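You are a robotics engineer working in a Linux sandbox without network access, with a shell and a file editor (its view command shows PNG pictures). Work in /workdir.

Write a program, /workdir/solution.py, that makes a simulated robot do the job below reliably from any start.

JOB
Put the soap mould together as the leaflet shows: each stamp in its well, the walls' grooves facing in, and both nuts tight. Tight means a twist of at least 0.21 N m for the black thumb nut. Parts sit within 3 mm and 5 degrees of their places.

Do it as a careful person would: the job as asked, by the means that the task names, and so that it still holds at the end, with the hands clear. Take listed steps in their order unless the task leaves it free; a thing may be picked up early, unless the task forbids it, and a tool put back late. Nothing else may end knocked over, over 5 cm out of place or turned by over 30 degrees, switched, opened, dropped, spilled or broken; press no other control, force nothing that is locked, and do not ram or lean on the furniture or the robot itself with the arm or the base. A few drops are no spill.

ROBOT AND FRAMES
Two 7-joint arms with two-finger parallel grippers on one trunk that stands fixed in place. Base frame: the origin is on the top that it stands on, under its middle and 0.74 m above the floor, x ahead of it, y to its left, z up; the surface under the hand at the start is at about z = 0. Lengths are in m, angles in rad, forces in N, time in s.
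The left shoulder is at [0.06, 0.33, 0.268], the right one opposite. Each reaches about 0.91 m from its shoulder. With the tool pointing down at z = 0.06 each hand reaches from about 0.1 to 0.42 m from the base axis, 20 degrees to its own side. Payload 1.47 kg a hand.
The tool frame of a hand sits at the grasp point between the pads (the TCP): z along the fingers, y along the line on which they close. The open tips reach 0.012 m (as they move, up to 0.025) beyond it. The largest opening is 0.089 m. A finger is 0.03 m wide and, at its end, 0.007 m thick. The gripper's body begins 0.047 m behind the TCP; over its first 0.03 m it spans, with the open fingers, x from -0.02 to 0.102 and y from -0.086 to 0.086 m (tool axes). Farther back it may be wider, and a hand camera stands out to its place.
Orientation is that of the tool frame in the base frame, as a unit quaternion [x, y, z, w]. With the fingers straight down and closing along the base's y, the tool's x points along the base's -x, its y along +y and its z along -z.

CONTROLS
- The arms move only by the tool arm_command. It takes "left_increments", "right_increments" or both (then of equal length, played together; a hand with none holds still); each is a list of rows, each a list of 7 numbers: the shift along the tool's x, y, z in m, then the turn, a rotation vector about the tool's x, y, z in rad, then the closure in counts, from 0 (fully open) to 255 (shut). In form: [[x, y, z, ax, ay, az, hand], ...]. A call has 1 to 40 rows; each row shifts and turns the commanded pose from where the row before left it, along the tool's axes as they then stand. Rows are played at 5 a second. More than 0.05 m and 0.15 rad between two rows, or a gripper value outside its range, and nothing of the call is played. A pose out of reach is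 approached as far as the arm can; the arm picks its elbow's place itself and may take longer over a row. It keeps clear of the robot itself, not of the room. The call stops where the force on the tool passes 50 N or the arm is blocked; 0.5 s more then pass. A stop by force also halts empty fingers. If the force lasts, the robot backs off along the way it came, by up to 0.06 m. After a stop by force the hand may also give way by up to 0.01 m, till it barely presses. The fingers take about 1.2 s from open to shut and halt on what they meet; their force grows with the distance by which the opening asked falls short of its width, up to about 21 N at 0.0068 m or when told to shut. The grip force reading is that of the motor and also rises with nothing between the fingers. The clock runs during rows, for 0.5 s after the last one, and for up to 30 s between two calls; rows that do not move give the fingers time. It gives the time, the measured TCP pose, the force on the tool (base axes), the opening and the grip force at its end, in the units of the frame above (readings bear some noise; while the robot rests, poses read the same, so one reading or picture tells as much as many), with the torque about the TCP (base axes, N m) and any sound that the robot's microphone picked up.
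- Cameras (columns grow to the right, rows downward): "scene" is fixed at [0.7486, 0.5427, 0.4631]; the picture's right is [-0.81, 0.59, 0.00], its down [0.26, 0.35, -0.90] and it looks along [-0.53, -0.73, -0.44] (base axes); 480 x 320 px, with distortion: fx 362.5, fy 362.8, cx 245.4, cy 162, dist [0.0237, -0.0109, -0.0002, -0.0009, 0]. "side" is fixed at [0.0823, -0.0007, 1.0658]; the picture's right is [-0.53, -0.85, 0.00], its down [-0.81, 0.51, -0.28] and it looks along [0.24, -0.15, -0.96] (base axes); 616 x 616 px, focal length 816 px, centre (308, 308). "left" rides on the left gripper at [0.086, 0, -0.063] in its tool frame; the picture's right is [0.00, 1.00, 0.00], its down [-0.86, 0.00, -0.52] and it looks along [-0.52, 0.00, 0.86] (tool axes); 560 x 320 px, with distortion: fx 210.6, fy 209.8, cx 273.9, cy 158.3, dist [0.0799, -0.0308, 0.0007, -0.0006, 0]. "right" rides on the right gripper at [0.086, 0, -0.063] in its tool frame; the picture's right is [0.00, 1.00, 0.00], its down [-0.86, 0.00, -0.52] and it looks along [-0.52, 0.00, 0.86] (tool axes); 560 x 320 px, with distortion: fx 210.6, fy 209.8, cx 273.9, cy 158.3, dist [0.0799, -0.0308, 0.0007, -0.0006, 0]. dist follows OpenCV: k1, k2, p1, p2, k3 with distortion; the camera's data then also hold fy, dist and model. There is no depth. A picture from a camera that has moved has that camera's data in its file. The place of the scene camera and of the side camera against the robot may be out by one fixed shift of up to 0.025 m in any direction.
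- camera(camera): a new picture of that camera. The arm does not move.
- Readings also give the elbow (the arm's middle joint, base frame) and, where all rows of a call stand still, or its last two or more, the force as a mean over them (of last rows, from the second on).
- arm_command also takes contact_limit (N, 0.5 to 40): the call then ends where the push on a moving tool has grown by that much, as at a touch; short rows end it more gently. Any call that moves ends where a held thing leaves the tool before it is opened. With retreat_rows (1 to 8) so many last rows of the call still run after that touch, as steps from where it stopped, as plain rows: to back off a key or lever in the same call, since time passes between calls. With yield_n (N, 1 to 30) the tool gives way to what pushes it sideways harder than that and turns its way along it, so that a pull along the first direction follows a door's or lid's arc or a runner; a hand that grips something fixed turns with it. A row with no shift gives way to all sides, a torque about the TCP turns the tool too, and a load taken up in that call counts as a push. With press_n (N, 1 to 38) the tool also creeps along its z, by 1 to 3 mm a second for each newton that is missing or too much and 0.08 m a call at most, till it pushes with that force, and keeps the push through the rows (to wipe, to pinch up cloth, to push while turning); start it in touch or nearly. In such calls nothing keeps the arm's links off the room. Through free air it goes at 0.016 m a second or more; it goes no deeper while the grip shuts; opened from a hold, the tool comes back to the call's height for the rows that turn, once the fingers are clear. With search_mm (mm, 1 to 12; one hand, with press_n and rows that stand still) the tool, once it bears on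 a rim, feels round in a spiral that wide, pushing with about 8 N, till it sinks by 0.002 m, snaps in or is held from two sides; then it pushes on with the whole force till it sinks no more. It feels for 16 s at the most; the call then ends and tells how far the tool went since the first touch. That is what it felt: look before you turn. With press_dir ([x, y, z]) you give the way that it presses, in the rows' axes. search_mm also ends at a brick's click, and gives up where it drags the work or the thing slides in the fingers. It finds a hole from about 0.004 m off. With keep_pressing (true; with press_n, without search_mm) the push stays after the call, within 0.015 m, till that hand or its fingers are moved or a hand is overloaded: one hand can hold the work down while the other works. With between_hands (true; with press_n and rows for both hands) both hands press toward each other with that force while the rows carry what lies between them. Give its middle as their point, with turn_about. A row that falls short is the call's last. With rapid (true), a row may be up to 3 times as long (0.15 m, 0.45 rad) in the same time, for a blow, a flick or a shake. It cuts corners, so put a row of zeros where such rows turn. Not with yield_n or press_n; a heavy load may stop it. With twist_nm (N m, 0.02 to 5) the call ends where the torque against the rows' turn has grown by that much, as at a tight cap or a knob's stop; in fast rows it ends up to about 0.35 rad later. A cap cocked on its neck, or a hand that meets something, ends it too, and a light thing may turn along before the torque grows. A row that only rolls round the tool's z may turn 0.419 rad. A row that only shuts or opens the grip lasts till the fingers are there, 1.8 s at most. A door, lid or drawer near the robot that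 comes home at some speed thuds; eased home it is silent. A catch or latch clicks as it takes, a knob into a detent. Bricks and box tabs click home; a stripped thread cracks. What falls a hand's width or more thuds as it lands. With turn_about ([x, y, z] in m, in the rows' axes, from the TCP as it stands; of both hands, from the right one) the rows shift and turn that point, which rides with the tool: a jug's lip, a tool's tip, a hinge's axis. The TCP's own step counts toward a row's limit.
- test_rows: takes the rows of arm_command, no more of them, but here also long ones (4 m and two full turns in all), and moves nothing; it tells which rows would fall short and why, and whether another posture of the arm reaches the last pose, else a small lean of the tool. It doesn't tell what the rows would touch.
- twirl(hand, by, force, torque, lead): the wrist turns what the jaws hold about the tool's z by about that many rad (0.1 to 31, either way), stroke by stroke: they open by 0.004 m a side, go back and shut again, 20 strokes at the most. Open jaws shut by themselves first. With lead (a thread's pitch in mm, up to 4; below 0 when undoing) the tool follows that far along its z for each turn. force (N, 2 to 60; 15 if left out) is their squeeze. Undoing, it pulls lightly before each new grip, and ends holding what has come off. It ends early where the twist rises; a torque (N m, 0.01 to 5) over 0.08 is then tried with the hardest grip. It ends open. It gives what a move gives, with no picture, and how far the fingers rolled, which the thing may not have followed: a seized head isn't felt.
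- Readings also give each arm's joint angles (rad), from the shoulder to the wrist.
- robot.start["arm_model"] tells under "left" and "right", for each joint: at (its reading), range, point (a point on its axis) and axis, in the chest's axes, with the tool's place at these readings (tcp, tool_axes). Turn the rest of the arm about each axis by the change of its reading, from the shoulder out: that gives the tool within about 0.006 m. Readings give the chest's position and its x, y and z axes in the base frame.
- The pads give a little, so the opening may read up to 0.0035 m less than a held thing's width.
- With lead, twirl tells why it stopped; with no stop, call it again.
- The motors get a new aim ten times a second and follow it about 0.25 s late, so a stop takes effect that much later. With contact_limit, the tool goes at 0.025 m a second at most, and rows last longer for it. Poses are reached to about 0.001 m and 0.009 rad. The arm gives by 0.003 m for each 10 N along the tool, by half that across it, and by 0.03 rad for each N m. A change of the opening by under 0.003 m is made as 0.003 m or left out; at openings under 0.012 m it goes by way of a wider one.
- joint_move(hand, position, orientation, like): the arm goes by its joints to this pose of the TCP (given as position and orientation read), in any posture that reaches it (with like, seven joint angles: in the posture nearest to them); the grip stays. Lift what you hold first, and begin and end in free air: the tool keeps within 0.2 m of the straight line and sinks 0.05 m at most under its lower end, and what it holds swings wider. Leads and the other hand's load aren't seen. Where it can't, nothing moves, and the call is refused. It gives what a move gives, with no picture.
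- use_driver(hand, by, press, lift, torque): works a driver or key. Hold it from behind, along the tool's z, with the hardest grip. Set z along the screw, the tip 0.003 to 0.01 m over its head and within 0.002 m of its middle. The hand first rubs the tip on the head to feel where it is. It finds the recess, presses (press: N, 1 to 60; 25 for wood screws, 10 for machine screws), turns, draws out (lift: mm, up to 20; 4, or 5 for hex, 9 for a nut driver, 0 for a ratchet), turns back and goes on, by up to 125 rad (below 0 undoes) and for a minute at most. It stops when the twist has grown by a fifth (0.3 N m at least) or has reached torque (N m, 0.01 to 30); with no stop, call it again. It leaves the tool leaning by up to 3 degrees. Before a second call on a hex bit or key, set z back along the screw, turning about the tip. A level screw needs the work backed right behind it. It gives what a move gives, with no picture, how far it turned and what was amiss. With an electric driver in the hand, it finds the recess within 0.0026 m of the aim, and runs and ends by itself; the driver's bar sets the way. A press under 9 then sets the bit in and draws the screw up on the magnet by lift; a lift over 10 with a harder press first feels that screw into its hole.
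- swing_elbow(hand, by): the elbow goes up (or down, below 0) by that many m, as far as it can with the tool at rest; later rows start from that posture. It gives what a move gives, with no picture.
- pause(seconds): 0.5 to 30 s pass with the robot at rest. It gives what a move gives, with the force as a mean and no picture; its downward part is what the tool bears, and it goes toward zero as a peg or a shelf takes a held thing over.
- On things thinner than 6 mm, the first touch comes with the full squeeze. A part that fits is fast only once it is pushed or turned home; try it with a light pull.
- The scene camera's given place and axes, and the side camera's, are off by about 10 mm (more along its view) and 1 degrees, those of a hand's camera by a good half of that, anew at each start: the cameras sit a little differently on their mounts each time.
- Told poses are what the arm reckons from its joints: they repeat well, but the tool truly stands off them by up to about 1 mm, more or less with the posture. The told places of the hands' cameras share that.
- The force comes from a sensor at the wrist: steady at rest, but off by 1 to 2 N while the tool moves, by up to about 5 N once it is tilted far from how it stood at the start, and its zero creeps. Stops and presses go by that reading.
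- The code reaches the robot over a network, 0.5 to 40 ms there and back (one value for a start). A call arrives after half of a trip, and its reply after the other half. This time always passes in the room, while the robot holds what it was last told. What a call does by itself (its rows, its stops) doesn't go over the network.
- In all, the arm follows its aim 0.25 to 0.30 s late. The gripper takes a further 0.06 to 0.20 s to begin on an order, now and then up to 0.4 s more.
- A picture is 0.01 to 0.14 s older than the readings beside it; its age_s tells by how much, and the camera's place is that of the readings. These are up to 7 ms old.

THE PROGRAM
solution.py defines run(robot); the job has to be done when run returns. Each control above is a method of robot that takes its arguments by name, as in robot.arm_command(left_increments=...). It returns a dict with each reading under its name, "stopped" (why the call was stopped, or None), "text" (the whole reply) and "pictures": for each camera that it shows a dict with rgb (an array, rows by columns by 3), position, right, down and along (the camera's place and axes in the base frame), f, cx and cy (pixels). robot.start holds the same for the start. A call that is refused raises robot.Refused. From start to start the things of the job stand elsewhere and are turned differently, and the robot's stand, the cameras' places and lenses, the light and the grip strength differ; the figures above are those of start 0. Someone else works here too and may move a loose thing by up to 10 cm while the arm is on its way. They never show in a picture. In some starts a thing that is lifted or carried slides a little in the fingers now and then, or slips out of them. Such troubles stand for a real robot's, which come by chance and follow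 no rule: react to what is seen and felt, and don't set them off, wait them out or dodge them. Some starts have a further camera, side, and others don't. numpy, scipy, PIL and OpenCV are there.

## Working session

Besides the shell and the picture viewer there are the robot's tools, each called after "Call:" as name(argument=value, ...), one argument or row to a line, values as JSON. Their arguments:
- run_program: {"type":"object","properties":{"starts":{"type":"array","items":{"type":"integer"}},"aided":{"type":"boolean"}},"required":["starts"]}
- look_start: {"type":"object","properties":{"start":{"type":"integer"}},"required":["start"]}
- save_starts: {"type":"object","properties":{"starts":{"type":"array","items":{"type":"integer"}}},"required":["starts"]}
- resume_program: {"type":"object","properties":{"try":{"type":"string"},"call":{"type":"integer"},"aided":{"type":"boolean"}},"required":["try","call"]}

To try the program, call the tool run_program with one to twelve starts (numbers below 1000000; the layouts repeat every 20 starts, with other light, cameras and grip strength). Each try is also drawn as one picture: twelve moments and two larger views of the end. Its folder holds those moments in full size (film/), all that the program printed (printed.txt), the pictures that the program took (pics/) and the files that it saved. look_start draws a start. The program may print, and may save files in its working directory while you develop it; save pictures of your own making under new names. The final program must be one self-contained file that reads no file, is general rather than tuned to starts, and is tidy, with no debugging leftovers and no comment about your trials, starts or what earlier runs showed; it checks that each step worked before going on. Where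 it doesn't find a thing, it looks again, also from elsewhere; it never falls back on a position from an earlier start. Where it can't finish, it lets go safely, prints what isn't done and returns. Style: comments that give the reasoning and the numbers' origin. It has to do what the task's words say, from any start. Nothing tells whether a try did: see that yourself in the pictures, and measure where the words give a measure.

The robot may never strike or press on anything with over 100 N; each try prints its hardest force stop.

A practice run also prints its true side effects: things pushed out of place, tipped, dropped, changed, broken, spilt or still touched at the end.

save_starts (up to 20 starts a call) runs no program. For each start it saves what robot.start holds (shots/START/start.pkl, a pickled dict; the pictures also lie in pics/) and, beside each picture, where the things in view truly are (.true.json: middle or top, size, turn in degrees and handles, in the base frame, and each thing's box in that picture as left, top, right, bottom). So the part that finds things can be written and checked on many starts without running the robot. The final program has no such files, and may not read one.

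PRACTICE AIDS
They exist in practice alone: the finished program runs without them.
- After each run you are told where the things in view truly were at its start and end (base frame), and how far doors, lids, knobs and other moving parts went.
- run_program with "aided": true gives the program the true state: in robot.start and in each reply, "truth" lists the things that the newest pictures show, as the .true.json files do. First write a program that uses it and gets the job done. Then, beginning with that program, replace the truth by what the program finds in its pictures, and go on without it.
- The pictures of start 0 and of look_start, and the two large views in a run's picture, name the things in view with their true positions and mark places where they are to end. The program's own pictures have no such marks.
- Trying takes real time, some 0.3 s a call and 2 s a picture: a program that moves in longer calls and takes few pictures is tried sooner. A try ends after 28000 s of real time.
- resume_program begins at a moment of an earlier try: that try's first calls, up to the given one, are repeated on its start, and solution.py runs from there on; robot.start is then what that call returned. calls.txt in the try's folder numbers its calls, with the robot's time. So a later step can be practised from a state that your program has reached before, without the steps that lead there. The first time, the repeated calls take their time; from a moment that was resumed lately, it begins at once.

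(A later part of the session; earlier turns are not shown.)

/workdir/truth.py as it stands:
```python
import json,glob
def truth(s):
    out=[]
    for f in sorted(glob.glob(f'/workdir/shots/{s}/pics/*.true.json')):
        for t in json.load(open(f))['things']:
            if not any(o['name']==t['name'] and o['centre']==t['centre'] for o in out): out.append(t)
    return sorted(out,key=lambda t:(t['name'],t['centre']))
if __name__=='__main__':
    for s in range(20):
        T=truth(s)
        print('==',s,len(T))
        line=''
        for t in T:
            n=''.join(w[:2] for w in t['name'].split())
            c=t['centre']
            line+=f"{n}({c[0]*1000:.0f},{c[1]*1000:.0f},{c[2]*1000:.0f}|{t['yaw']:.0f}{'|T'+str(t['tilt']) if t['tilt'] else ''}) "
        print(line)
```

```bash
cd /workdir && cat src/10_head.py src/15_shapes.py src/16_parts.py
```

```text
"""Puts the soap mould together in the leaflet's order."""
import itertools
from functools import cache

import cv2
import numpy as np
from scipy import fft
from scipy.spatial.transform import Rotation
import sys; sys.path.insert(0, '/workdir'); from dev import dev, recorder  # dev

MM = 0.001
DEG = np.pi / 180
EX, EY, EZ = np.eye(3)


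# --------------------------------------------------------------------------------------
# Poses are 4 x 4 matrices; lengths are in m.
# --------------------------------------------------------------------------------------

def shift(x=0.0, y=0.0, z=0.0):
    pose = np.eye(4)
    pose[:3, 3] = x, y, z
    return pose


def turn(axis, angle=1.0):
    pose = np.eye(4)
    pose[:3, :3] = cv2.Rodrigues(np.asarray(axis, float) * angle)[0]
    return pose


def step(six):
    """The pose that a shift and a rotation vector describe, as in a row of arm_command."""
    return shift(*six[:3]) @ turn(six[3:6])


def six_of(pose):
    return np.r_[pose[:3, 3], Rotation.from_matrix(pose[:3, :3]).as_rotvec()]


def inv(pose):
    return np.linalg.inv(pose)


def apply(pose, points):
    return np.asarray(points, float) @ pose[:3, :3].T + pose[:3, 3]


def unit(vectors):
    return vectors / np.maximum(np.linalg.norm(vectors, axis=-1, keepdims=True), 1e-12)


def yaw_of(pose):
    return np.arctan2(pose[1, 0], pose[0, 0])


def wrap(angle):
    return (angle + np.pi) % (2 * np.pi) - np.pi


def distance(first, second, lever=0.05):
    """How far two poses are apart, with their turn counted at the end of a lever."""
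    return np.linalg.norm(six_of(inv(first) @ second) * np.repeat([1, lever], 3))


def turned_about(pose, point, yaw):
    return shift(*point) @ turn(EZ, yaw) @ shift(*-point) @ pose


def pointing_down(position, yaw):
    """A tool pose with the fingers down and the camera's side (the tool's x) towards yaw."""
    return shift(*position) @ turn(EZ, yaw) @ turn(EX, np.pi)


# --------------------------------------------------------------------------------------
# Shapes
# --------------------------------------------------------------------------------------

class Box:
    def __init__(self, pose, half):
        self.pose, self.half = pose, np.asarray(half, float)

    @staticmethod
    def between(x, y, z):
        """A box from its ranges in mm."""
        ends = np.array([x, y, z], float) * MM
        return Box(shift(*ends.mean(1)), abs(ends[:, 1] - ends[:, 0]) / 2)

    def moved(self, pose):
        return Box(pose @ self.pose, self.half)

    def grown(self, margin):
        return Box(self.pose, self.half + margin)

    def corners(self):
        return apply(self.pose, (np.array(list(np.ndindex(2, 2, 2))) * 2 - 1) * self.half)

    def hides(self, points, eye):
        to_box = inv(self.pose)
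        start = apply(to_box, points)
        ray = apply(to_box, eye) - start + 1e-9
        first, second = (-self.half - start) / ray, (self.half - start) / ray
        enter, leave = np.minimum(first, second).max(1), np.maximum(first, second).min(1)
        return (leave > np.maximum(enter, 0)) & (enter < 1)


def clearance(boxes, others):
    """The least gap between two sets of boxes along their separating axes; below 0 they overlap."""
    if not len(boxes) or not len(others):
        return np.inf
    poses, halves = (np.array([getattr(box, name) for box in (*boxes, *others)]) for name in ("pose", "half"))
    first, second = np.indices((len(boxes), len(others))).reshape(2, -1) + [[0], [len(boxes)]]
    apart = poses[second, :3, 3] - poses[first, :3, 3]
    radii = np.linalg.norm(halves, axis=1)
    rough = np.linalg.norm(apart, axis=1) - radii[first] - radii[second]
    near = rough < 0.03
    if not near.any():
        return rough.min()
    first, second, apart = first[near], second[near], apart[near]
    a, b = poses[first, :3, :3].swapaxes(1, 2), poses[second, :3, :3].swapaxes(1, 2)
    axes = unit(np.concatenate([a, b, np.cross(a[:, :, None], b[:, None] + 1e-6).reshape(-1, 9, 3) + 1e-9], 1))
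    extent = sum((abs(axes @ own.swapaxes(1, 2)) * halves[index, None]).sum(2) for own, index in ((a, first), (b, second)))
    return (abs(np.einsum("nij,nj->ni", axes, apart)) - extent).max(1).min()


class Shape:
    """Edges to look for in pictures, and boxes that stand for the solid."""

    def __init__(self, spacing):
        self.spacing, self.rows, self.boxes, self.screens = spacing * MM, np.zeros((0, 13)), [], []

    def add(self, points, tangents, first, second, weight):
        """Edge points (mm) with the normals of the two faces that meet there."""
        columns = np.broadcast_arrays(np.asarray(points) * MM, unit(np.asarray(tangents, float)), first, second)
        self.rows = np.r_[self.rows, np.c_[np.hstack(columns), np.full(len(points), weight)]]

    def line(self, a, b, first=EZ, second=EZ, weight=1.0):
        a, b = np.array(a, float), np.array(b, float)
        count = max(1, int(np.linalg.norm(b - a) * MM / self.spacing))
        self.add(a + (b - a) * ((np.arange(count) + 0.5) / count)[:, None], b - a, first, second, weight)

    def polygon(self, corners, z, weight=1.0):
        for a, b in zip(corners, corners[1:] + corners[:1]):
            self.line([*a, z], [*b, z], weight=weight)

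    def circle(self, centre, radius, face=EZ, outer=False, weight=1.0, arc=(0, 360)):
        count = int(radius * MM * (arc[1] - arc[0]) * DEG / self.spacing)
        angles = (arc[0] + (arc[1] - arc[0]) * (np.arange(count) + 0.5) / count) * DEG
        out = np.c_[np.cos(angles), np.sin(angles), np.zeros(count)]
        self.add(np.array(centre) + radius * out, np.cross(EZ, out), face, out if outer else face, weight)

    def visible_edges(self, eye):
        points, tangents, first, second, weights = np.split(self.rows, [3, 6, 9, 12], axis=1)
        sight = unit(eye - points)
        keep = np.maximum((sight * first).sum(1), (sight * second).sum(1)) > 0.05
        for box in self.screens:
            keep[keep] = ~box.hides(points[keep] + 1.5 * MM * sight[keep], eye)
        return points[keep], tangents[keep], weights[keep, 0]

    def outline(self, pose):
        """The edges that a pose puts into the x-y plane."""
        points, tangents = apply(pose, self.rows[:, :3]), self.rows[:, 3:6] @ pose[:3, :3].T
        keep = (abs(points[:, 2]) < 0.1 * MM) & (abs(tangents[:, 2]) < 0.1)
        return points[keep], tangents[keep], self.rows[keep, 12]


# All sizes are in mm, measured in close-up pictures. The base's frame lies in the middle of its
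# top face, with x along it.
BASE_TOP = 33 * MM
WELL_X, WELL_Y, WELL_DEPTH = 62, 27, 5
POST_TOP, STUD_X, COLLAR_TOP, STUD_TOP = 38, 132, 40.5, 60


def base_shape():
    shape = Shape(3)
    shape.polygon([(-148, -76), (148, -76), (148, 76), (-148, 76)], 0)
    for a in (-1, 1):
        for x in (-WELL_X, 0, WELL_X):
            # A well's rim blurs into the edge of its floor, so it counts for little.
            shape.circle([x, a * WELL_Y, 0], 19, weight=0.3)
        shape.circle([a * STUD_X, 0, COLLAR_TOP], 9, weight=1.5)
        shape.screens += [Box.between([a * 123, a * 141], [-9, 9], [0, COLLAR_TOP - 1]),
                          Box.between([a * 128, a * 136], [-4, 4], [0, STUD_TOP])]
        for b in (-1, 1):
            peg = [(83.1, 44.1), (90.1, 44.1), (90.1, 51.1), (83.1, 51.1)]
            angle = [(90.6, 51.6), (101.6, 51.6), (101.6, 41.2), (105.6, 41.2),
                     (105.6, 66.6), (80.2, 66.6), (80.2, 62.6), (90.6, 62.6)]
            for corners in (peg, angle):
                shape.polygon([(a * x, b * y) for x, y in corners], POST_TOP)
            shape.screens.append(Box.between([a * 79.5, a * 106], [b * 40.5, b * 67], [0, POST_TOP - 0.5]))
    shape.boxes = shape.screens + [Box.between([-148, 148], [-76, 76], [-BASE_TOP / MM, 0])]
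    return shape


def leaflet_shape():
    """An A3 sheet with x up its slope, and the stand behind it."""
    shape = Shape(6)
    shape.polygon([(-148, -209), (148, -209), (148, 209), (-148, 209)], 0)
    shape.boxes = [Box.between([-150, 150], [-212, 212], [-150, 0])]
    return shape


BASE, LEAFLET = base_shape(), leaflet_shape()
LEAFLET_SLOPE = turn(EY, -60 * DEG)


def tip_reach(opening):
    """How far the tips reach beyond the TCP; they swing back as the jaws open (felt on the table)."""
    return np.interp(opening, [0.010, 0.037, 0.054, 0.072, 0.089], [0.025, 0.0242, 0.022, 0.018, 0.012])


@cache
def finger_boxes(opening):
    half, tip = max(opening, 0) / 2 / MM, tip_reach(opening) / MM
    boxes = []
    for side in (-1, 1):
        boxes += [Box.between([-15.5, 15.5], [side * half, side * (half + 7)], [tip - 16, tip]),
                  Box.between([-15.5, 15.5], [side * half, side * (half + 12)], [tip - 45, tip - 16]),
                  Box.between([-15.5, 15.5], [side * half, side * (half + 20)], [tip - 62, tip - 45]),
                  Box.between([-15.5, 15.5], [side * (half + 5), side * (half + 42)], [tip - 85, tip - 58])]
    return boxes



CAMERA_BOX = Box.between([15, 103], [-15, 15], [-80, -47])
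BODY_BOXES = [Box.between([-38, 38], [-50, 50], [-150, -60]), Box.between([-45, 45], [-45, 45], [-290, -150])]


def gripper_boxes(opening):
    """The fingers, the camera on its arm, the gripper's body and the wrist, in the tool's frame."""
    return finger_boxes(opening) + [CAMERA_BOX] + BODY_BOXES


def moved(boxes, pose):
    return [box.moved(pose) for box in boxes]


def lowest(boxes):
    return min(box.pose[2, 3] - abs(box.pose[2, :3]) @ box.half for box in boxes)

CUT = 2.6       # half the width of a groove or slot


def plate_shape(length, thickness, grooves=(), slots=(), slot_side=1):
    """A wall or divider, 40 high, about its middle. Grooves are on +y; slots reach half way."""
    a, b, shape = length / 2, thickness / 2, Shape(1.5)
    for up in (-1, 1):
        z, face = 20 * up, up * EZ
        through = list(slots) if up == slot_side else []
        for side in (-1, 1):
            cuts = through + list(grooves if side > 0 else [])
            ends = [-a] + [x + s * CUT for x in cuts for s in (-1, 1)] + [a]
            for begin, end in zip(ends[::2], ends[1::2]):
                shape.line([begin, side * b, z], [end, side * b, z], face, side * EY, 0.4)
            shape.line([side * a, -b, z], [side * a, b, z], face, side * EX, 1.5)
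            shape.line([up * a, side * b, -20], [up * a, side * b, 20], up * EX, side * EY, 0.6)
            for x in grooves:
                shape.line([x + side * CUT, b - 4, z], [x + side * CUT, b, z], face, face, 1.5)
            for x in through:
                shape.line([x + side * CUT, -b, z], [x + side * CUT, b, z], face, face, 1.5)
            for x in slots:
                shape.line([x + up * CUT, side * b, 0], [x + up * CUT, side * b, 20 * slot_side],
                           side * EY, side * EY, 0.6)
        for x in grooves:
            shape.line([x - CUT, b - 4, z], [x + CUT, b - 4, z], face, face)
            shape.line([x + up * CUT, b, -20], [x + up * CUT, b, 20], EY, EY, 0.6)
    shape.boxes = [Box.between([-a, a], [-b, b], [-20, 20])]
    return shape


def disc_shape(radius, height, hole=0):
    shape = Shape(1.5)
    for up in (-1, 1):
        shape.circle([0, 0, up * height / 2], radius, up * EZ, outer=True)
        if hole:
            shape.circle([0, 0, up * height / 2], hole, up * EZ)
    # Three boxes turned against each other stand for the round.
    box = Box.between([-0.93 * radius, 0.93 * radius], [-radius / 2, radius / 2], [-height / 2, height / 2])
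    shape.boxes = [box.moved(turn(EZ, angle * DEG)) for angle in (0, 60, 120)]
    return shape


def bar_shape():
    shape = Shape(2)
    for up in (-1, 1):
        for side in (-1, 1):
            shape.line([-121, side * 7, 6 * up], [121, side * 7, 6 * up], up * EZ, side * EY, 0.5)
            shape.circle([side * STUD_X, 0, 6 * up], 13, up * EZ, outer=True,
                         arc=(-145, 145) if side > 0 else (35, 325))
            shape.circle([side * STUD_X, 0, 6 * up], 4.6, up * EZ, weight=1.5)
    shape.boxes = [Box.between([-121, 121], [-7, 7], [-6, 6]),
                   Box.between([-145, -119], [-12, 12], [-6, 6]), Box.between([119, 145], [-12, 12], [-6, 6])]
    return shape


class Kind:
    """A sort of part, with its frame in its middle.

    'colour' has the ranges of hue (degrees), saturation (%) and value that it shows in light and
    shade. A half turn about an axis in 'same' changes nothing, one about 'twin' only its grooves
    or slots. Its 'seats' are x, y, z and yaw on the base; it meets its guides 'entry' above them.
    """

    def __init__(self, name, size, shape, colour, seats, entry, same=(), twin=None):
        self.name, self.shape, self.colour, self.entry = name, shape, np.array(colour, float), entry * MM
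        self.size = self.length, self.width, self.height = np.array(size) * MM
        self.seats = [shift(x * MM, y * MM, z * MM) @ turn(EZ, yaw * DEG) for x, y, z, yaw in seats]
        self.round = self.length == self.width
        self.twins = [np.eye(4)] + ([] if twin is None else [turn(twin, np.pi)])
        self.alike = [np.eye(4)] + [turn(axis, np.pi) for axis in same]
        if self.round:
            self.alike = [flip @ turn(EZ, yaw * DEG) for flip in self.alike for yaw in range(0, 360, 15)]
        # Points just inside the solid, where its colour is to be seen.
        t = np.linspace(-1, 1, 12, endpoint=False)
        x, y = (0.3 * np.cos(np.pi * t), 0.3 * np.sin(np.pi * t)) if self.round else (0.4 * t, 0 * t)
        self.core = np.array([(a * self.length, b * self.width, side * (self.height / 2 - 1.5 * MM))
                              for a, b in zip(x, y) for side in (-1, 1)])

    def coloured(self, rgb):
        hue, saturation, value = np.moveaxis(cv2.cvtColor(np.float32(rgb), cv2.COLOR_RGB2HSV), -1, 0)
        low, high = self.colour.T
        return (((hue - low[0]) % 360 <= high[0] - low[0]) & (low[1] <= 100 * saturation)
                & (100 * saturation <= high[1]) & (low[2] <= value) & (value <= high[2]))

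    def below_middle(self, pose):
        """How far the part reaches under its middle."""
        up = abs(pose[2, :3])
        return (np.hypot(*up[:2]) * self.width + up[2] * self.height if self.round else up @ self.size) / 2


def stamp_kind(name, colour, x):
    seats = [(x, side * WELL_Y, 14.5 / 2 - WELL_DEPTH, 0) for side in (-1, 1)]
    return Kind(name + " stamp", (36, 36, 14.5), disc_shape(17.75, 14.5), colour, seats, WELL_DEPTH)


# The leaflet has the lavender stamps on the left, the pine in the middle and the honey on the right.
STAMPS = [stamp_kind("lavender", [(250, 345), (20, 70), (30, 255)], -WELL_X),
          stamp_kind("pine", [(70, 160), (26, 85), (20, 190)], 0),
          stamp_kind("honey", [(32, 56), (60, 100), (70, 255)], WELL_X)]
WOOD = [(20, 50), (18, 62), (90, 255)]
LONG_WALL = Kind("long wall", (180, 10, 40), plate_shape(180, 10, grooves=(-31, 31)), WOOD,
                 [(0, -57, 20, 0), (0, 57, 20, 180)], POST_TOP, same=[EY], twin=EZ)
SHORT_WALL = Kind("short wall", (102, 10, 40), plate_shape(102, 10, grooves=(0,)), WOOD,
                  [(96, 0, 20, 90), (-96, 0, 20, -90)], POST_TOP, same=[EY], twin=EZ)
LONG_DIVIDER = Kind("long divider", (189, 4, 40), plate_shape(189, 4, slots=(-31, 31)), [(0, 360), (0, 24), (90, 255)],
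                    [(0, 0, 20, 0)], 40, same=[EZ], twin=EX)
CROSS_DIVIDER = Kind("cross divider", (111, 4, 40), plate_shape(111, 4, slots=(0,), slot_side=-1),
                     [(195, 235), (22, 85), (40, 255)], [(31, 0, 20, 90), (-31, 0, 20, 90)], 40, same=[EZ], twin=EX)
BAR = Kind("clamp bar", (290, 14, 12), bar_shape(), [(-15, 11), (28, 100), (50, 255)],
           [(0, 0, 46, 0)], STUD_TOP - 40, same=[EX, EY, EZ])
NUT = Kind("thumb nut", (30, 30, 17), disc_shape(14.5, 17, 3.8), [(0, 360), (0, 42), (0, 125)],
           [(side * STUD_X, 0, 52 + 17 / 2, 0) for side in (-1, 1)], STUD_TOP - 52, same=[EX])
KINDS = STAMPS + [LONG_WALL, SHORT_WALL, LONG_DIVIDER, CROSS_DIVIDER, BAR, NUT]     # in the leaflet's order
```

```bash
cd /workdir && cat src/20_view.py src/30_find.py
```

```text
# --------------------------------------------------------------------------------------
# Pictures and edge fits
# --------------------------------------------------------------------------------------

class View:
    """A picture of a hand camera. Its pose follows that hand's calibration."""

    def __init__(self, picture, hand):
        self.hand, self.opening = hand, hand.opening
        axes = np.array([picture["right"], picture["down"], picture["along"]], float).T
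        # The place comes from the tool's reading, since moves are reckoned in that; the picture's
        # axes have more digits than the tool's quaternion.
        self.tool = shift(*hand.pose[:3, 3])
        self.tool[:3, :3] = Rotation.from_matrix(axes @ CAMERA_IN_TOOL[:3, :3].T).as_matrix()
        self.told = self.tool @ CAMERA_IN_TOOL
        self.focal = np.array([picture["f"], picture.get("fy", picture["f"])], float)
        self.centre = np.array([picture["cx"], picture["cy"]], float)
        self.dist = np.array(picture.get("dist", np.zeros(5)), float)
        self.rgb = cv2.GaussianBlur(np.asarray(picture["rgb"], np.float32), (0, 0), 0.6)
        self.mask_fingers()

    @property
    def pose(self):
        return self.told @ self.hand.mount

    def pixels(self, local):
        """Pixels of points given in the camera's frame."""
        depth = np.maximum(local[..., 2], 1e-3)
        x, y = local[..., 0] / depth, local[..., 1] / depth
        k1, k2, p1, p2, k3 = self.dist
        r2 = np.minimum(x * x + y * y, 2.6)     # past the corners the polynomial folds back
        gain = 1 + r2 * (k1 + r2 * (k2 + r2 * k3))
        bent = [x * gain + 2 * p1 * x * y + p2 * (r2 + 2 * x * x),
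                y * gain + p1 * (r2 + 2 * y * y) + 2 * p2 * x * y]
        return np.stack(bent, -1) * self.focal + self.centre

    def project(self, points):
        return self.pixels(apply(inv(self.pose), points))

    def shows(self, pixels, border=3):
        """Which pixels lie in the picture and beside the fingers."""
        inner = np.clip(pixels, border, np.array(self.rgb.shape[1::-1]) - 1 - border)
        columns, rows = np.moveaxis(np.int32(inner.round()), -1, 0)
        return (inner == pixels).all(-1) & (self.fingers[rows, columns] == 0)

    def sample(self, pixels):
        pixels = pixels.astype(np.float32)
        return cv2.remap(self.rgb, pixels[..., 0], pixels[..., 1], cv2.INTER_LINEAR, borderMode=cv2.BORDER_REPLICATE)

    def mask_fingers(self):
        self.fingers = np.zeros(self.rgb.shape[:2], np.uint8)
        to_camera = inv(CAMERA_IN_TOOL @ self.hand.mount)
        for box in finger_boxes(self.opening):
            corners = self.pixels(apply(to_camera, box.grown(0.7 * MM).corners()))
            cv2.fillConvexPoly(self.fingers, cv2.convexHull(np.int32(corners.round())), 1)

    def from_above(self, grid):
        """The picture as it falls on a grid of points, and where it shows them."""
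        local = apply(inv(self.pose), grid)
        pixels = self.pixels(local)
        return self.sample(pixels), self.shows(pixels) & (local[..., 2] > 0.02)

    def edge_offsets(self, pixels, normals, reach):
        """For each pixel, how far along its normal the best edge lies, and how strong that is."""
        steps = np.arange(-reach - 1.0, reach + 1.01, 0.5)
        line = pixels[:, None] + steps[:, None] * normals[:, None]
        along = normals[:, None, ::-1] * [1, -1]
        profile = sum(self.sample(line + k * along) for k in (-1, 0, 1)) / 3
        slope = np.linalg.norm(profile[:, 2:] - profile[:, :-2], axis=2)
        before, here, after = slope[:, :-2], slope[:, 1:-1], slope[:, 2:]
        steps = steps[2:-2]
        nearness = np.exp(-(steps / reach) ** 2)
        merit = np.sqrt(here) * nearness * ((here >= before) & (here > after))
        best = np.arange(len(pixels)), merit.argmax(1)
        curve = np.minimum(before[best] - 2 * here[best] + after[best], -1e-6)
        offsets = steps[best[1]] + np.clip(0.25 * (before[best] - after[best]) / curve, -0.25, 0.25)
        # Grain and contrast both grow with the root of the brightness, so shade does not matter.
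        strength = here[best] / np.sqrt(profile.mean((1, 2)) + 10) * (merit[best] > 0)
        return offsets, strength


class Fit:
    """A pose found in pictures: 'support' is the share of the expected edges that are there."""

    def __init__(self, pose, support, count):
        self.pose, self.support, self.count = pose, support, count


def edge_terms(view, shape, pose, reach, others=()):
    """Compares a shape's visible edges with a picture.

    Gives the edge points, their offsets in pixels, their weights, the edges' strengths, and how
    the offsets change as the points shift in the shape's frame.
    """
    to_camera = inv(view.pose) @ pose
    eye = inv(to_camera)[:3, 3]
    points, tangents, weights = shape.visible_edges(eye)
    local = apply(to_camera, points)
    pixels = view.pixels(local)
    keep = view.shows(pixels, reach + 2) & (local[:, 2] > 0.02)
    for box in others:
        keep[keep] = ~box.hides(apply(pose, points[keep]), view.pose[:3, 3])
    points, tangents, weights, local, pixels = (a[keep] for a in (points, tangents, weights, local, pixels))
    if not len(points):
        return points, weights, weights, weights, points
    rates = np.stack([view.pixels(local + 1e-5 * to_camera[:3, k]) - pixels for k in range(3)], -1) / 1e-5
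    running = np.einsum("nij,nj->ni", rates, tangents)
    normals = unit(running)[:, ::-1] * [1, -1]
    offsets, strength = view.edge_offsets(pixels, normals, reach)
    # Points that crowd into one pixel tell no more than one would.
    weights = weights * np.minimum(1, np.linalg.norm(running, axis=1) * shape.spacing / 2)
    return points, offsets, weights, strength, np.einsum("ni,nij->nj", normals, rates)


def fit(views, shape, start, spread, reaches=(5, 3.5, 2.5, 2, 1.5), others=(), mount_of=None, motions=()):
    """Draws a shape onto its edges in the views, by Gauss-Newton steps with a shrinking search.

    'spread' tells how far the pose may be from 'start' along and about the shape's axes, and
    'motions' are steps that it may have made besides. With 'mount_of', that hand's camera mount
    is fitted as well.
    """
    mount_spread = [8 * MM] * 3 + [1 * DEG] * 3     # "a good half" of 10 mm and 1 degree
    variance = np.diag(np.r_[spread, mount_spread] ** 2)
    variance[:6, :6] += sum(np.outer(motion, motion) for motion in motions)
    stiffness = np.linalg.inv(variance)
    pose, support, count = start, 0.0, 0.0
    for reach in reaches if views else ():
        rates, offsets, weights, strengths = [], [], [], []
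        for view in views:
            points, offset, weight, strength, rate = edge_terms(view, shape, pose, reach, others)
            to_camera = inv(view.pose) @ pose
            seen_rate = rate @ to_camera[:3, :3].T * (view.hand is mount_of)
            rates.append(np.c_[rate, np.cross(points, rate),
                               -seen_rate, -np.cross(apply(to_camera, points), seen_rate)])
            offsets.append(offset), weights.append(weight), strengths.append(strength)
        rates, offsets, weights, strengths = map(np.concatenate, (rates, offsets, weights, strengths))
        count = weights.sum()
        if count < 5:
            return Fit(start, 0.0, count)
        trust = strengths ** 2 / (strengths ** 2 + 0.4 ** 2)
        away = np.r_[six_of(inv(start) @ pose), six_of(mount_of.mount) if mount_of else np.zeros(6)]
        change = np.zeros(12)
        for _ in range(6):
            left = offsets - rates @ change
            weight = weights * trust / (1 + (left / (0.3 * reach)) ** 2)
            change = np.linalg.solve((rates.T * weight) @ rates + stiffness,
                                     (rates.T * weight) @ offsets - stiffness @ away)
        pose = pose @ step(change[:6])
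        if mount_of:
            mount_of.mount = mount_of.mount @ step(change[6:])
        support = (weights * trust * np.exp(-(left / 0.9) ** 2)).sum() / count
    return Fit(pose, support, count)


def edge_field(image):
    """Edge directions as doubled angles, so that clutter and edges off the plane cancel in a mean."""
    image = np.sqrt(image + 10)
    gx, gy = cv2.Sobel(image, -1, 0, 1) / 8, cv2.Sobel(image, -1, 1, 0) / 8
    xx, yy, xy = (np.einsum("ijk,ijk->ij", a, b) for a, b in ((gx, gx), (gy, gy), (gx, gy)))
    return (xx - yy + 2j * xy) / (xx + yy + 0.2 ** 2)


class Plan:
    """Several views laid over the x-y plane of a frame, as a map with x down its rows."""

    def __init__(self, views, frame, area, pitch):
        self.frame, self.pitch = frame @ shift(area[0], area[2]), pitch
        x, y = np.meshgrid(np.arange(0, area[1] - area[0], pitch), np.arange(0, area[3] - area[2], pitch),
                           indexing="ij")
        grid = apply(self.frame, np.stack([x, y, 0 * x], -1))
        self.views, self.grid = views, np.float32(grid)
        self.edges = self.mean(edge_field)

    def mean(self, measure):
        """The mean of a measure over the views that show a place; what only one shows counts for less."""
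        total, self.count = 0, np.float32(0)
        for view in self.views:
            image, seen = view.from_above(self.grid)
            total, self.count = total + measure(image) * seen, self.count + seen
        return total / (self.count + np.float32(0.3))

    def match(self, outline, yaws):
        """For each place, how well the outline (points, tangents, weights) fits, and at which yaw."""
        points, tangents, weights = outline
        margin = int(np.hypot(*points[:, :2].T).max() / self.pitch) + 2
        size = [fft.next_fast_len(count + margin) for count in self.edges.shape]
        spectrum = fft.fft2(np.complex64(self.edges), size)
        best, best_yaw = np.full(self.edges.shape, -1.0), np.zeros(self.edges.shape)
        for yaw in yaws:
            cells = np.int32(np.round(apply(turn(EZ, yaw), points)[:, :2] / self.pitch))
            template = np.zeros(size, np.complex64)
            np.add.at(template, tuple(cells.T), -weights * np.exp(2j * (np.arctan2(*tangents.T[1::-1]) + yaw)))
            score = fft.ifft2(spectrum * fft.fft2(template).conj()).real[:best.shape[0], :best.shape[1]]
            score = score / weights[weights > 0].sum()
            best_yaw[score > best] = yaw
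            best = np.maximum(best, score)
        return best, best_yaw

    def peaks(self, score, yaws, least, most, apart=8 * MM):
        """The scores and poses of the best places."""
        size = 2 * int(apart / self.pitch) + 1
        cells = np.argwhere((score >= cv2.dilate(score, np.ones((size, size), np.uint8))) & (score > least))
        return [(score[row, column], self.frame @ shift(row * self.pitch, column * self.pitch) @ turn(EZ, yaws[row, column]))
                for row, column in cells[np.argsort(-score[tuple(cells.T)])][:most]]


# --------------------------------------------------------------------------------------
# Finding things
# --------------------------------------------------------------------------------------

TABLE = (0.05, 0.62, -0.72, 0.66)       # the ranges of x and y that the hands reach
FELT = 8 * MM                           # the tray and the rack are boards with felt on them
FLOORS = np.array([0, FELT, 2 * FELT])  # the highest is that of the bar's supports
SURE, PLAUSIBLE, DOUBTFUL = 0.6, 0.45, 0.3      # for the share of a thing's edges that are seen
LEVEL = [8 * MM, 8 * MM, 0.3 * MM, 0.1 * DEG, 0.1 * DEG, 3 * DEG]   # spread of what stands on the table


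def levelled(pose, height):
    return shift(*pose[:2, 3], height) @ turn(EZ, yaw_of(pose))


def find_base(views, others=()):
    """The best fit of the base in any one view, since a camera not yet calibrated misjudges distances."""
    points, tangents, weights = BASE.outline(np.eye(4))
    starts = []
    for view in views:
        plan = Plan([view], shift(z=BASE_TOP), TABLE, 4 * MM)
        score, yaws = plan.match((points, tangents, np.ones_like(weights)), np.arange(0, 180, 3) * DEG)
        starts += [(score, view, pose) for score, pose in plan.peaks(score, yaws, 0.1, 2)]
    fits = [fit([view], BASE, pose, [8 * MM] * 3 + [1 * DEG] * 3, (5, 4, 3, 2, 1.5), others)
            for _, view, pose in sorted(starts, key=lambda start: -start[0])[:10]]
    return max(fits, key=lambda found: found.support * min(found.count, 200), default=None)


def calibrate(hand, views, base):
    """Fits a hand's camera mount to the base, from the middle view outwards; gives the base's fit."""
    middle = len(views) // 2
    for some in (views[middle:middle + 1], views[middle - 1:middle + 2], views, views):
        found = fit(some, BASE, levelled(base, BASE_TOP), LEVEL, (12, 9, 6, 4, 3, 2) if len(some) < len(views)
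                    else (6, 4, 3, 2, 1.5, 1.5), mount_of=hand)
        base = found.pose
    return found


def find_leaflet(views):
    """The leaflet's pose, or None. It leans back by 30 degrees somewhere ahead of the base."""
    starts = []
    for foot in np.arange(0.38, 0.62, 0.008):
        plan = Plan(views, shift(foot) @ LEAFLET_SLOPE, (-0.02, 0.32, -0.55, 0.45), 4 * MM)
        starts += plan.peaks(*plan.match(LEAFLET.outline(np.eye(4)), np.arange(-8, 9, 2) * DEG), 0.15, 1)
    fits = [fit(views, LEAFLET, pose, [10 * MM] * 3 + [2 * DEG] * 3)
            for _, pose in sorted(starts, key=lambda start: -start[0])[:3]]
    best = max(fits, key=lambda found: found.support, default=None)
    return best.pose if best and best.support > 0.3 else None


class Thing:
    """A part where it was seen; 'quality' tells how well its edges and its colour were there."""

    def __init__(self, kind, pose, quality=1.0, count=0.0):
        self.kind, self.pose, self.quality, self.count = kind, pose, quality, count
        self.failures = 0

    @property
    def place(self):
        return self.pose[:3, 3]

    @property
    def tilt(self):
        return np.arccos(min(abs(self.pose[2, 2]), 1))

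    def boxes(self):
        return [box.moved(self.pose) for box in self.kind.shape.boxes]


def nearest_views(views, point, most=6):
    """The closest views that show a point, all of one hand, as the arms disagree by a little."""
    views = sorted((view for view in views if view.shows(view.project(point[None]), 10)[0]
                    and (point - view.pose[:3, 3]) @ view.pose[:3, 2] > 0),
                   key=lambda view: np.linalg.norm(view.pose[:3, 3] - point))
    by_hand = [[view for view in views if view.hand is hand][:most] for hand in {view.hand for view in views}]
    return max(by_hand, default=[],
               key=lambda some: sum(np.linalg.norm(view.pose[:3, 3] - point) ** -2 for view in some))


def colour_share(views, kind, pose, others=()):
    points = apply(pose, kind.core)
    points = points[points[:, 2] >= np.median(points[:, 2]) - 2 * MM]
    hits = []
    for view in views:
        pixels = view.project(points)
        keep = view.shows(pixels)
        for box in others:
            keep &= ~box.hides(points, view.pose[:3, 3])
        hits += list(kind.coloured(view.sample(pixels[None]))[0, keep])
    return np.mean(hits) if hits else 0.0


def examine(views, kind, start, spread, others=(), reaches=(5, 3.5, 2.5, 2, 1.5)):
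    """Fits a part near a start pose, either way round."""
    others = [box for box in others
              if np.linalg.norm(box.pose[:3, 3] - start[:3, 3]) < np.linalg.norm(box.half) + kind.length / 2 + 0.08]
    fits = [fit(views, kind.shape, start @ twin, spread, reaches, others) for twin in kind.twins]
    best = max(fits, key=lambda found: found.support)
    colour = min(1, colour_share(views, kind, best.pose, others) / 0.6)
    return Thing(kind, best.pose, best.support * colour, best.count)


def rests(kind):
    """The ways a part may lie, the likelier first: its attitudes and the heights of its top.

    It lies on the table or on the felt of the tray or rack, 8 mm higher; the bar also on its
    supports. Discs that are tilted or on edge are tried from wherever their colour shows.
    """
    floors = np.array([16, 8, 0] if kind is BAR else [8, 0]) * MM
    attitudes = [np.eye(4)] + ([turn(EX, np.pi / 2)] if len(kind.twins) > 1 else [])
    return [(attitude, floors + 2 * kind.below_middle(attitude)) for attitude in attitudes]


class Search:
    """Looks for parts in an area of the table, in the given views."""

    def __init__(self, views, area=TABLE):
        self.views, self.area, self.plans = views, area, {}

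    def plan(self, height):
        level = round(height / (2 * MM))
        if level not in self.plans:
            self.plans[level] = Plan(self.views, shift(z=level * 2 * MM), self.area, 1.5 * MM)
        return self.plans[level]

    def colours(self, kind, plan, radius):
        return cv2.GaussianBlur(plan.mean(kind.coloured), (0, 0), radius / plan.pitch)

    def outlines(self, kind, attitude, tops):
        down = shift(z=-kind.below_middle(attitude)) @ attitude
        yaws = [0] if kind.round else np.arange(0, np.pi, 6 * MM / kind.length)
        starts = []
        for top in tops:
            plan = self.plan(top)
            score, yaw = plan.match(kind.shape.outline(down), yaws)
            colour = np.minimum(1, 2 * self.colours(kind, plan, 6 * MM if kind.round else 1.5 * MM))
            starts += [(score, shift(z=top - pose[2, 3]) @ pose @ down)
                       for score, pose in plan.peaks(score * colour, yaw, 0.2, 8)]
        return [pose for _, pose in sorted(starts, key=lambda start: -start[0])]

    def blobs(self, kind):
        """Places where a disc's colour stands out. Felt has the nut's colour but is less dark."""
        plan = self.plan(0.016)
        score = self.colours(kind, plan, 6 * MM)
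        if kind is NUT:
            bright = plan.mean(lambda image: np.log(image.max(-1) + 10))
            inner, outer = (cv2.GaussianBlur(bright, (0, 0), radius / plan.pitch) for radius in (6 * MM, 18 * MM))
            score = score * (outer - inner) * (plan.count > 1)
        else:
            score = score - self.colours(kind, plan, 18 * MM)
        return [pose for _, pose in plan.peaks(score, 0 * score, 0.08, 6)]

    def tumbled(self, kind, place, others):
        """The best fit of a disc at any tilt."""
        views = nearest_views(self.views, place, 4)
        starts = [shift(*place) @ turn(EZ, yaw) @ turn(EX, tilt * DEG)
                  for tilt in (25, 55, 90) for yaw in np.arange(0, 360 if tilt < 90 else 180, 45) * DEG]
        spread = [6 * MM] * 3 + [15 * DEG] * 3
        fits = sorted((fit(views, kind.shape, start, spread, (5, 3.5, 2.5)) for start in starts),
                      key=lambda found: -found.support)
        return max((examine(nearest_views(self.views, place), kind, found.pose, spread, others, (3, 2, 1.5))
                    for found in fits[:3]), key=lambda thing: thing.quality)

    def find(self, kind, count, others):
        """Up to 'count' parts of a kind that lie clear of the boxes in 'others', the best first."""
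        found = []

        def free(thing):
            return clearance(thing.boxes(), others) > -3 * MM and -6 * MM < thing.place[2] - kind.below_middle(thing.pose) < 0.05

        def best(least):
            kept = []
            for thing in sorted(found, key=lambda thing: -thing.quality):
                if thing.quality > least and all(clearance(thing.boxes(), other.boxes()) > -3 * MM for other in kept):
                    kept.append(thing)
            return kept[:count]

        for attitude, tops in rests(kind):
            if len(best(SURE)) < count:
                tilt = 15 * DEG if kind.round else 4 * DEG
                starts = [start for start in self.outlines(kind, attitude, tops) if free(Thing(kind, start))]
                found += filter(free, (examine(nearest_views(self.views, start[:3, 3]), kind, start,
                                               [4 * MM] * 3 + [tilt] * 3, others) for start in starts[:2 * count + 4]))
        if kind.round and len(best(SURE)) < count:
            sure = [box for thing in best(SURE) for box in thing.boxes()]
            places = [pose[:3, 3] for pose in self.blobs(kind) if clearance([Box(pose, [MM] * 3)], others + sure) > 0]
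            found += filter(free, (self.tumbled(kind, place, others) for place in places[:count + 2]))
        self.found = found  # dev
        return best(DOUBTFUL)


def disc_pose(place, normal):
    """A disc's pose with its z up and its x level."""
    normal = normal * (1 if normal[2] >= 0 else -1)
    yaw = np.arctan2(normal[0], -normal[1]) if normal[2] < np.cos(0.5 * DEG) else 0
    return shift(*place) @ turn(EZ, yaw) @ turn(EX, np.arccos(min(normal[2], 1)))
```

```bash
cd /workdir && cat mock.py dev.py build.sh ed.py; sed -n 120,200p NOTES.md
```

```text
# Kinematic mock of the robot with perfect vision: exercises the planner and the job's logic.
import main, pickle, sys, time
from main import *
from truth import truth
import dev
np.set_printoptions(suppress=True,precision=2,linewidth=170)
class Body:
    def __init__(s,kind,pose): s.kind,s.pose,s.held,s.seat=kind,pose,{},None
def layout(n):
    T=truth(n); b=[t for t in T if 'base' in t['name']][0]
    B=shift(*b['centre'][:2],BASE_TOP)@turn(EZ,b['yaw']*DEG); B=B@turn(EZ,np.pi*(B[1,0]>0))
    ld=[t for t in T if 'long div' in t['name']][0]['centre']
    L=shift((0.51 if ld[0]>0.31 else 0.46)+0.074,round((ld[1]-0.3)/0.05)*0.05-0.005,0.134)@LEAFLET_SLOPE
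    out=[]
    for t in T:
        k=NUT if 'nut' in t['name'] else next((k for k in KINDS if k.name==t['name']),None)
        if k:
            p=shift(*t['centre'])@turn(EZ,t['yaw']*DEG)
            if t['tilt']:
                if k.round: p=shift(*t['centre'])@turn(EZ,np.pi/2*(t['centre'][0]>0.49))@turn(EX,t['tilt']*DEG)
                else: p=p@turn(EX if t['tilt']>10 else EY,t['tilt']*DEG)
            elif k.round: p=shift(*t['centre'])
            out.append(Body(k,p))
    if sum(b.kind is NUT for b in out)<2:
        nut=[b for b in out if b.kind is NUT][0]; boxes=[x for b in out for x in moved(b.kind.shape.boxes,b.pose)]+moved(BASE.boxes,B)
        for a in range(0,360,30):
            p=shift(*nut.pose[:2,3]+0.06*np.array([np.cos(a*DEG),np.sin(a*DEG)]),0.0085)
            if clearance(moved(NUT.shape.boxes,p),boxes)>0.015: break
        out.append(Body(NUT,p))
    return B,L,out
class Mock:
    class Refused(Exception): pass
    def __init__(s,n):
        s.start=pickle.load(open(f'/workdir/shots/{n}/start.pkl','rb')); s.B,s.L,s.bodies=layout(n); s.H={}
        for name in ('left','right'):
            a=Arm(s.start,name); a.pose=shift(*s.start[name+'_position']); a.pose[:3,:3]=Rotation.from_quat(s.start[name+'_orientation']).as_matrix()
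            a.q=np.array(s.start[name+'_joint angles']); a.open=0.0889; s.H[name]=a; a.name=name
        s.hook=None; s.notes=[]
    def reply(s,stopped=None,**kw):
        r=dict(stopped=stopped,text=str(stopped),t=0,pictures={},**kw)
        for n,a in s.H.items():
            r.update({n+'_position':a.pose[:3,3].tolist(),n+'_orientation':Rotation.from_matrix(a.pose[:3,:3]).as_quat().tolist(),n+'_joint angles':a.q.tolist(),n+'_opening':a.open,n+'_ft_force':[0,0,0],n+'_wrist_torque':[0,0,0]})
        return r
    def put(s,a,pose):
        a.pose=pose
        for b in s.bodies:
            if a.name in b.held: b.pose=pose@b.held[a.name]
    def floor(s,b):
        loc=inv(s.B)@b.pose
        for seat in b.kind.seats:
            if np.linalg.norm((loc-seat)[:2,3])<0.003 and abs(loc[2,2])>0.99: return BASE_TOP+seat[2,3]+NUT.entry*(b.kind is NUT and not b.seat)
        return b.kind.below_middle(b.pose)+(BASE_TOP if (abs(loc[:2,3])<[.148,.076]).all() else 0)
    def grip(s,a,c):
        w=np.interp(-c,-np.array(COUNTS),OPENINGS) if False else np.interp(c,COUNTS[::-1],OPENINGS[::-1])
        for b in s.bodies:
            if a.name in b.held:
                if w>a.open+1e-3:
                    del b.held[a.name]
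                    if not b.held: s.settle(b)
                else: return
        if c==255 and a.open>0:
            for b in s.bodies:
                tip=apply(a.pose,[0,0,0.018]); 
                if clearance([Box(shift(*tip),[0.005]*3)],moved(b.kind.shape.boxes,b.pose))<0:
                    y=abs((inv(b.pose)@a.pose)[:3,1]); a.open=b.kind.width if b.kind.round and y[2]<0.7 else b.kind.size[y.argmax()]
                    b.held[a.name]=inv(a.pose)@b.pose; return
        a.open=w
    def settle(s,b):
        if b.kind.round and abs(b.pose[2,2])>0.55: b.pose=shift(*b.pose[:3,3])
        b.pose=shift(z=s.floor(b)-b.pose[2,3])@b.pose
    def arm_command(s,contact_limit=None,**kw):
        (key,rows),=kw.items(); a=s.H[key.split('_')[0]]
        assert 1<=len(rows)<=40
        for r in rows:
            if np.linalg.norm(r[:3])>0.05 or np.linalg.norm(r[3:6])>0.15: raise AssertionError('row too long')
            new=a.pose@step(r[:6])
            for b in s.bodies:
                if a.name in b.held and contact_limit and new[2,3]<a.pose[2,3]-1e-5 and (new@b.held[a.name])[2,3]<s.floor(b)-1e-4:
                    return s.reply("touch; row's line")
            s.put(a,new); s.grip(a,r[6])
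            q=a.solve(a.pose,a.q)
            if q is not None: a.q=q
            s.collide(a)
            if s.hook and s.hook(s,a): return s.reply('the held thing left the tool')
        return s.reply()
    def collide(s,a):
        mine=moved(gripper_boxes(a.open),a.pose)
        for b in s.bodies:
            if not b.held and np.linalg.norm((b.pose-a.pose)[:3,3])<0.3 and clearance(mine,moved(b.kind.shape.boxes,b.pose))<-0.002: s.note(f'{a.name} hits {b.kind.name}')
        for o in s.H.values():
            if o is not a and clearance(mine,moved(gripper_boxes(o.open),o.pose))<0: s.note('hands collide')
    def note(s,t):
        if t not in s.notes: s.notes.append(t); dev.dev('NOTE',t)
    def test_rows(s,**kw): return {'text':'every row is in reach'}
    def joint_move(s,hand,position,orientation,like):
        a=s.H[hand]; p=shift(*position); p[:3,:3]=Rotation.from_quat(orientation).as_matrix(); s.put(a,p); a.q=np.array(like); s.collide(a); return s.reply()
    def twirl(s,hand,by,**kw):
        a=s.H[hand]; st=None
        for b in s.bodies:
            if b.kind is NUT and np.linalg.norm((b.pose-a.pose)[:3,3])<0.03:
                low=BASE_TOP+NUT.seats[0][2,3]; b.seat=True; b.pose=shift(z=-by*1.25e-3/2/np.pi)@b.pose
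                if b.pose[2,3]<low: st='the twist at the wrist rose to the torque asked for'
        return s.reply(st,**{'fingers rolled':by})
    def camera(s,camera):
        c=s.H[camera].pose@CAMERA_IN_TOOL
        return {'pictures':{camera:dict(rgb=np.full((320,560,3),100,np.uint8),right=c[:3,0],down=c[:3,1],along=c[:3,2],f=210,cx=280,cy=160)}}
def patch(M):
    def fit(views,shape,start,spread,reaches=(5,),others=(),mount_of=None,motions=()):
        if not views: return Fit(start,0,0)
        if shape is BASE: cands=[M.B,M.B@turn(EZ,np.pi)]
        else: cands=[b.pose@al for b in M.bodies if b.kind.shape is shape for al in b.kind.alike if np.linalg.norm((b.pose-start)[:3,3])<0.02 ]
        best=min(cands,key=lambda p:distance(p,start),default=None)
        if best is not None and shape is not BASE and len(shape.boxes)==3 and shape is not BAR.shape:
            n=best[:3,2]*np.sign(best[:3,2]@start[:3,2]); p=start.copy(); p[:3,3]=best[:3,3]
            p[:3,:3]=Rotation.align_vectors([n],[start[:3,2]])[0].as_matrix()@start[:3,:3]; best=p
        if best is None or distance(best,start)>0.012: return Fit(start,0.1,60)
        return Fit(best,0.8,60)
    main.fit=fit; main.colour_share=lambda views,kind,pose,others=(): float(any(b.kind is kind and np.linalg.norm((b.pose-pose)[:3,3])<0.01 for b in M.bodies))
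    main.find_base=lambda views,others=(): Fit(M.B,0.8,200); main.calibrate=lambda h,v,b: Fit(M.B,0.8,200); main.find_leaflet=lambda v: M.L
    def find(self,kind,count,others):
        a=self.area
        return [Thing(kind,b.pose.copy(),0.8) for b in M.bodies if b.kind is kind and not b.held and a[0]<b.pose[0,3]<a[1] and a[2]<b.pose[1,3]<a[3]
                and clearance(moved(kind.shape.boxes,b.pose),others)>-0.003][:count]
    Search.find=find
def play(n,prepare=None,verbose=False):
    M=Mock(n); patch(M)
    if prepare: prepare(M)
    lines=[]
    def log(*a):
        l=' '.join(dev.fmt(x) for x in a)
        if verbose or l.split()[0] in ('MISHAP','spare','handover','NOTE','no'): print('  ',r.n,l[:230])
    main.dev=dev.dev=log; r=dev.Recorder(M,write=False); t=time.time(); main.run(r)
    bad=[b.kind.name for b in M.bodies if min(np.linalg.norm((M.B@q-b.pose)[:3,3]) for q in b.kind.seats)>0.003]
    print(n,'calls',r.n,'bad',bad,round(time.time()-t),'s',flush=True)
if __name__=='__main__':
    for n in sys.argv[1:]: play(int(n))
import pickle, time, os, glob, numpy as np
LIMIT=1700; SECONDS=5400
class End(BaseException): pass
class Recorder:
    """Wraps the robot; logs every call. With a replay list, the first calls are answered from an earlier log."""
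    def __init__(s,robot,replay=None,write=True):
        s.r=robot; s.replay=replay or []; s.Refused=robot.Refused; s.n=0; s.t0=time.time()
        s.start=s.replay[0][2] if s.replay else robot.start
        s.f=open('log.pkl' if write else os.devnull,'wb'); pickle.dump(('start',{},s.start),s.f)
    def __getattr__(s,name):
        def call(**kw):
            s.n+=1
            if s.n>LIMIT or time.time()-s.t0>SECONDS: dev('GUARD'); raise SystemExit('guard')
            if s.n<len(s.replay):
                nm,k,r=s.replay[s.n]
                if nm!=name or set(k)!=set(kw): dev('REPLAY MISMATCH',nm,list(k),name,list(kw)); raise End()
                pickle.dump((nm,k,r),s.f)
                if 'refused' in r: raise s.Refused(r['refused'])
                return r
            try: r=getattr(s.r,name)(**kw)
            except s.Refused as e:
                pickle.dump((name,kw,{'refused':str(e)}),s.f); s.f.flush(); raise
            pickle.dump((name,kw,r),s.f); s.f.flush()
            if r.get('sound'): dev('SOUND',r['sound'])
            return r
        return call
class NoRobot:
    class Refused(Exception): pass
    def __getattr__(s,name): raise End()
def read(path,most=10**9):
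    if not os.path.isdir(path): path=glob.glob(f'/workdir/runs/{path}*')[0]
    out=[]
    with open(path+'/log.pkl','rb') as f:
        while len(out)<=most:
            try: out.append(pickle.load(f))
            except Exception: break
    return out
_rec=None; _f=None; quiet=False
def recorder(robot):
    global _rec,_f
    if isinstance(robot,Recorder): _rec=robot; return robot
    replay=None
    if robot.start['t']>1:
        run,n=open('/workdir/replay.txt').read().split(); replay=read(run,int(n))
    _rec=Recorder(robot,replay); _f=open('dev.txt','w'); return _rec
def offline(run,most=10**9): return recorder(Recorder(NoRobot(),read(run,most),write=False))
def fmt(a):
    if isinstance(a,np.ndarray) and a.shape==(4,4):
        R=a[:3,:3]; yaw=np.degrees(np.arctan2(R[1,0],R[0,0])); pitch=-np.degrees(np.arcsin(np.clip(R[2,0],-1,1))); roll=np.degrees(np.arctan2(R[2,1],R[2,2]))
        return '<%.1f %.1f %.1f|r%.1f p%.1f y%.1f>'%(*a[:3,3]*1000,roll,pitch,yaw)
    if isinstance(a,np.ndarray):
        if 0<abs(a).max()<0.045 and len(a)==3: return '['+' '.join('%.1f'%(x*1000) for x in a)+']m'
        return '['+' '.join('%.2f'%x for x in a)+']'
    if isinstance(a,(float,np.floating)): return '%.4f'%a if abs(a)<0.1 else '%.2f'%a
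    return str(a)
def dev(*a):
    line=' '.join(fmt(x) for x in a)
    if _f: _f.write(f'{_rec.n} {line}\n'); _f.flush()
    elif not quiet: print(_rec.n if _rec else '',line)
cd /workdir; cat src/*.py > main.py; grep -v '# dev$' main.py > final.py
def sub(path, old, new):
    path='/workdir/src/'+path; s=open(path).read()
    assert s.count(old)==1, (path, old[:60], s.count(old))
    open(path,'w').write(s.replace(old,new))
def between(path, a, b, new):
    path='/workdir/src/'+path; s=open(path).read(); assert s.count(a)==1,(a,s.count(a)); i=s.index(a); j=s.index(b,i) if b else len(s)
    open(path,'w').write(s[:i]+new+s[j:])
```

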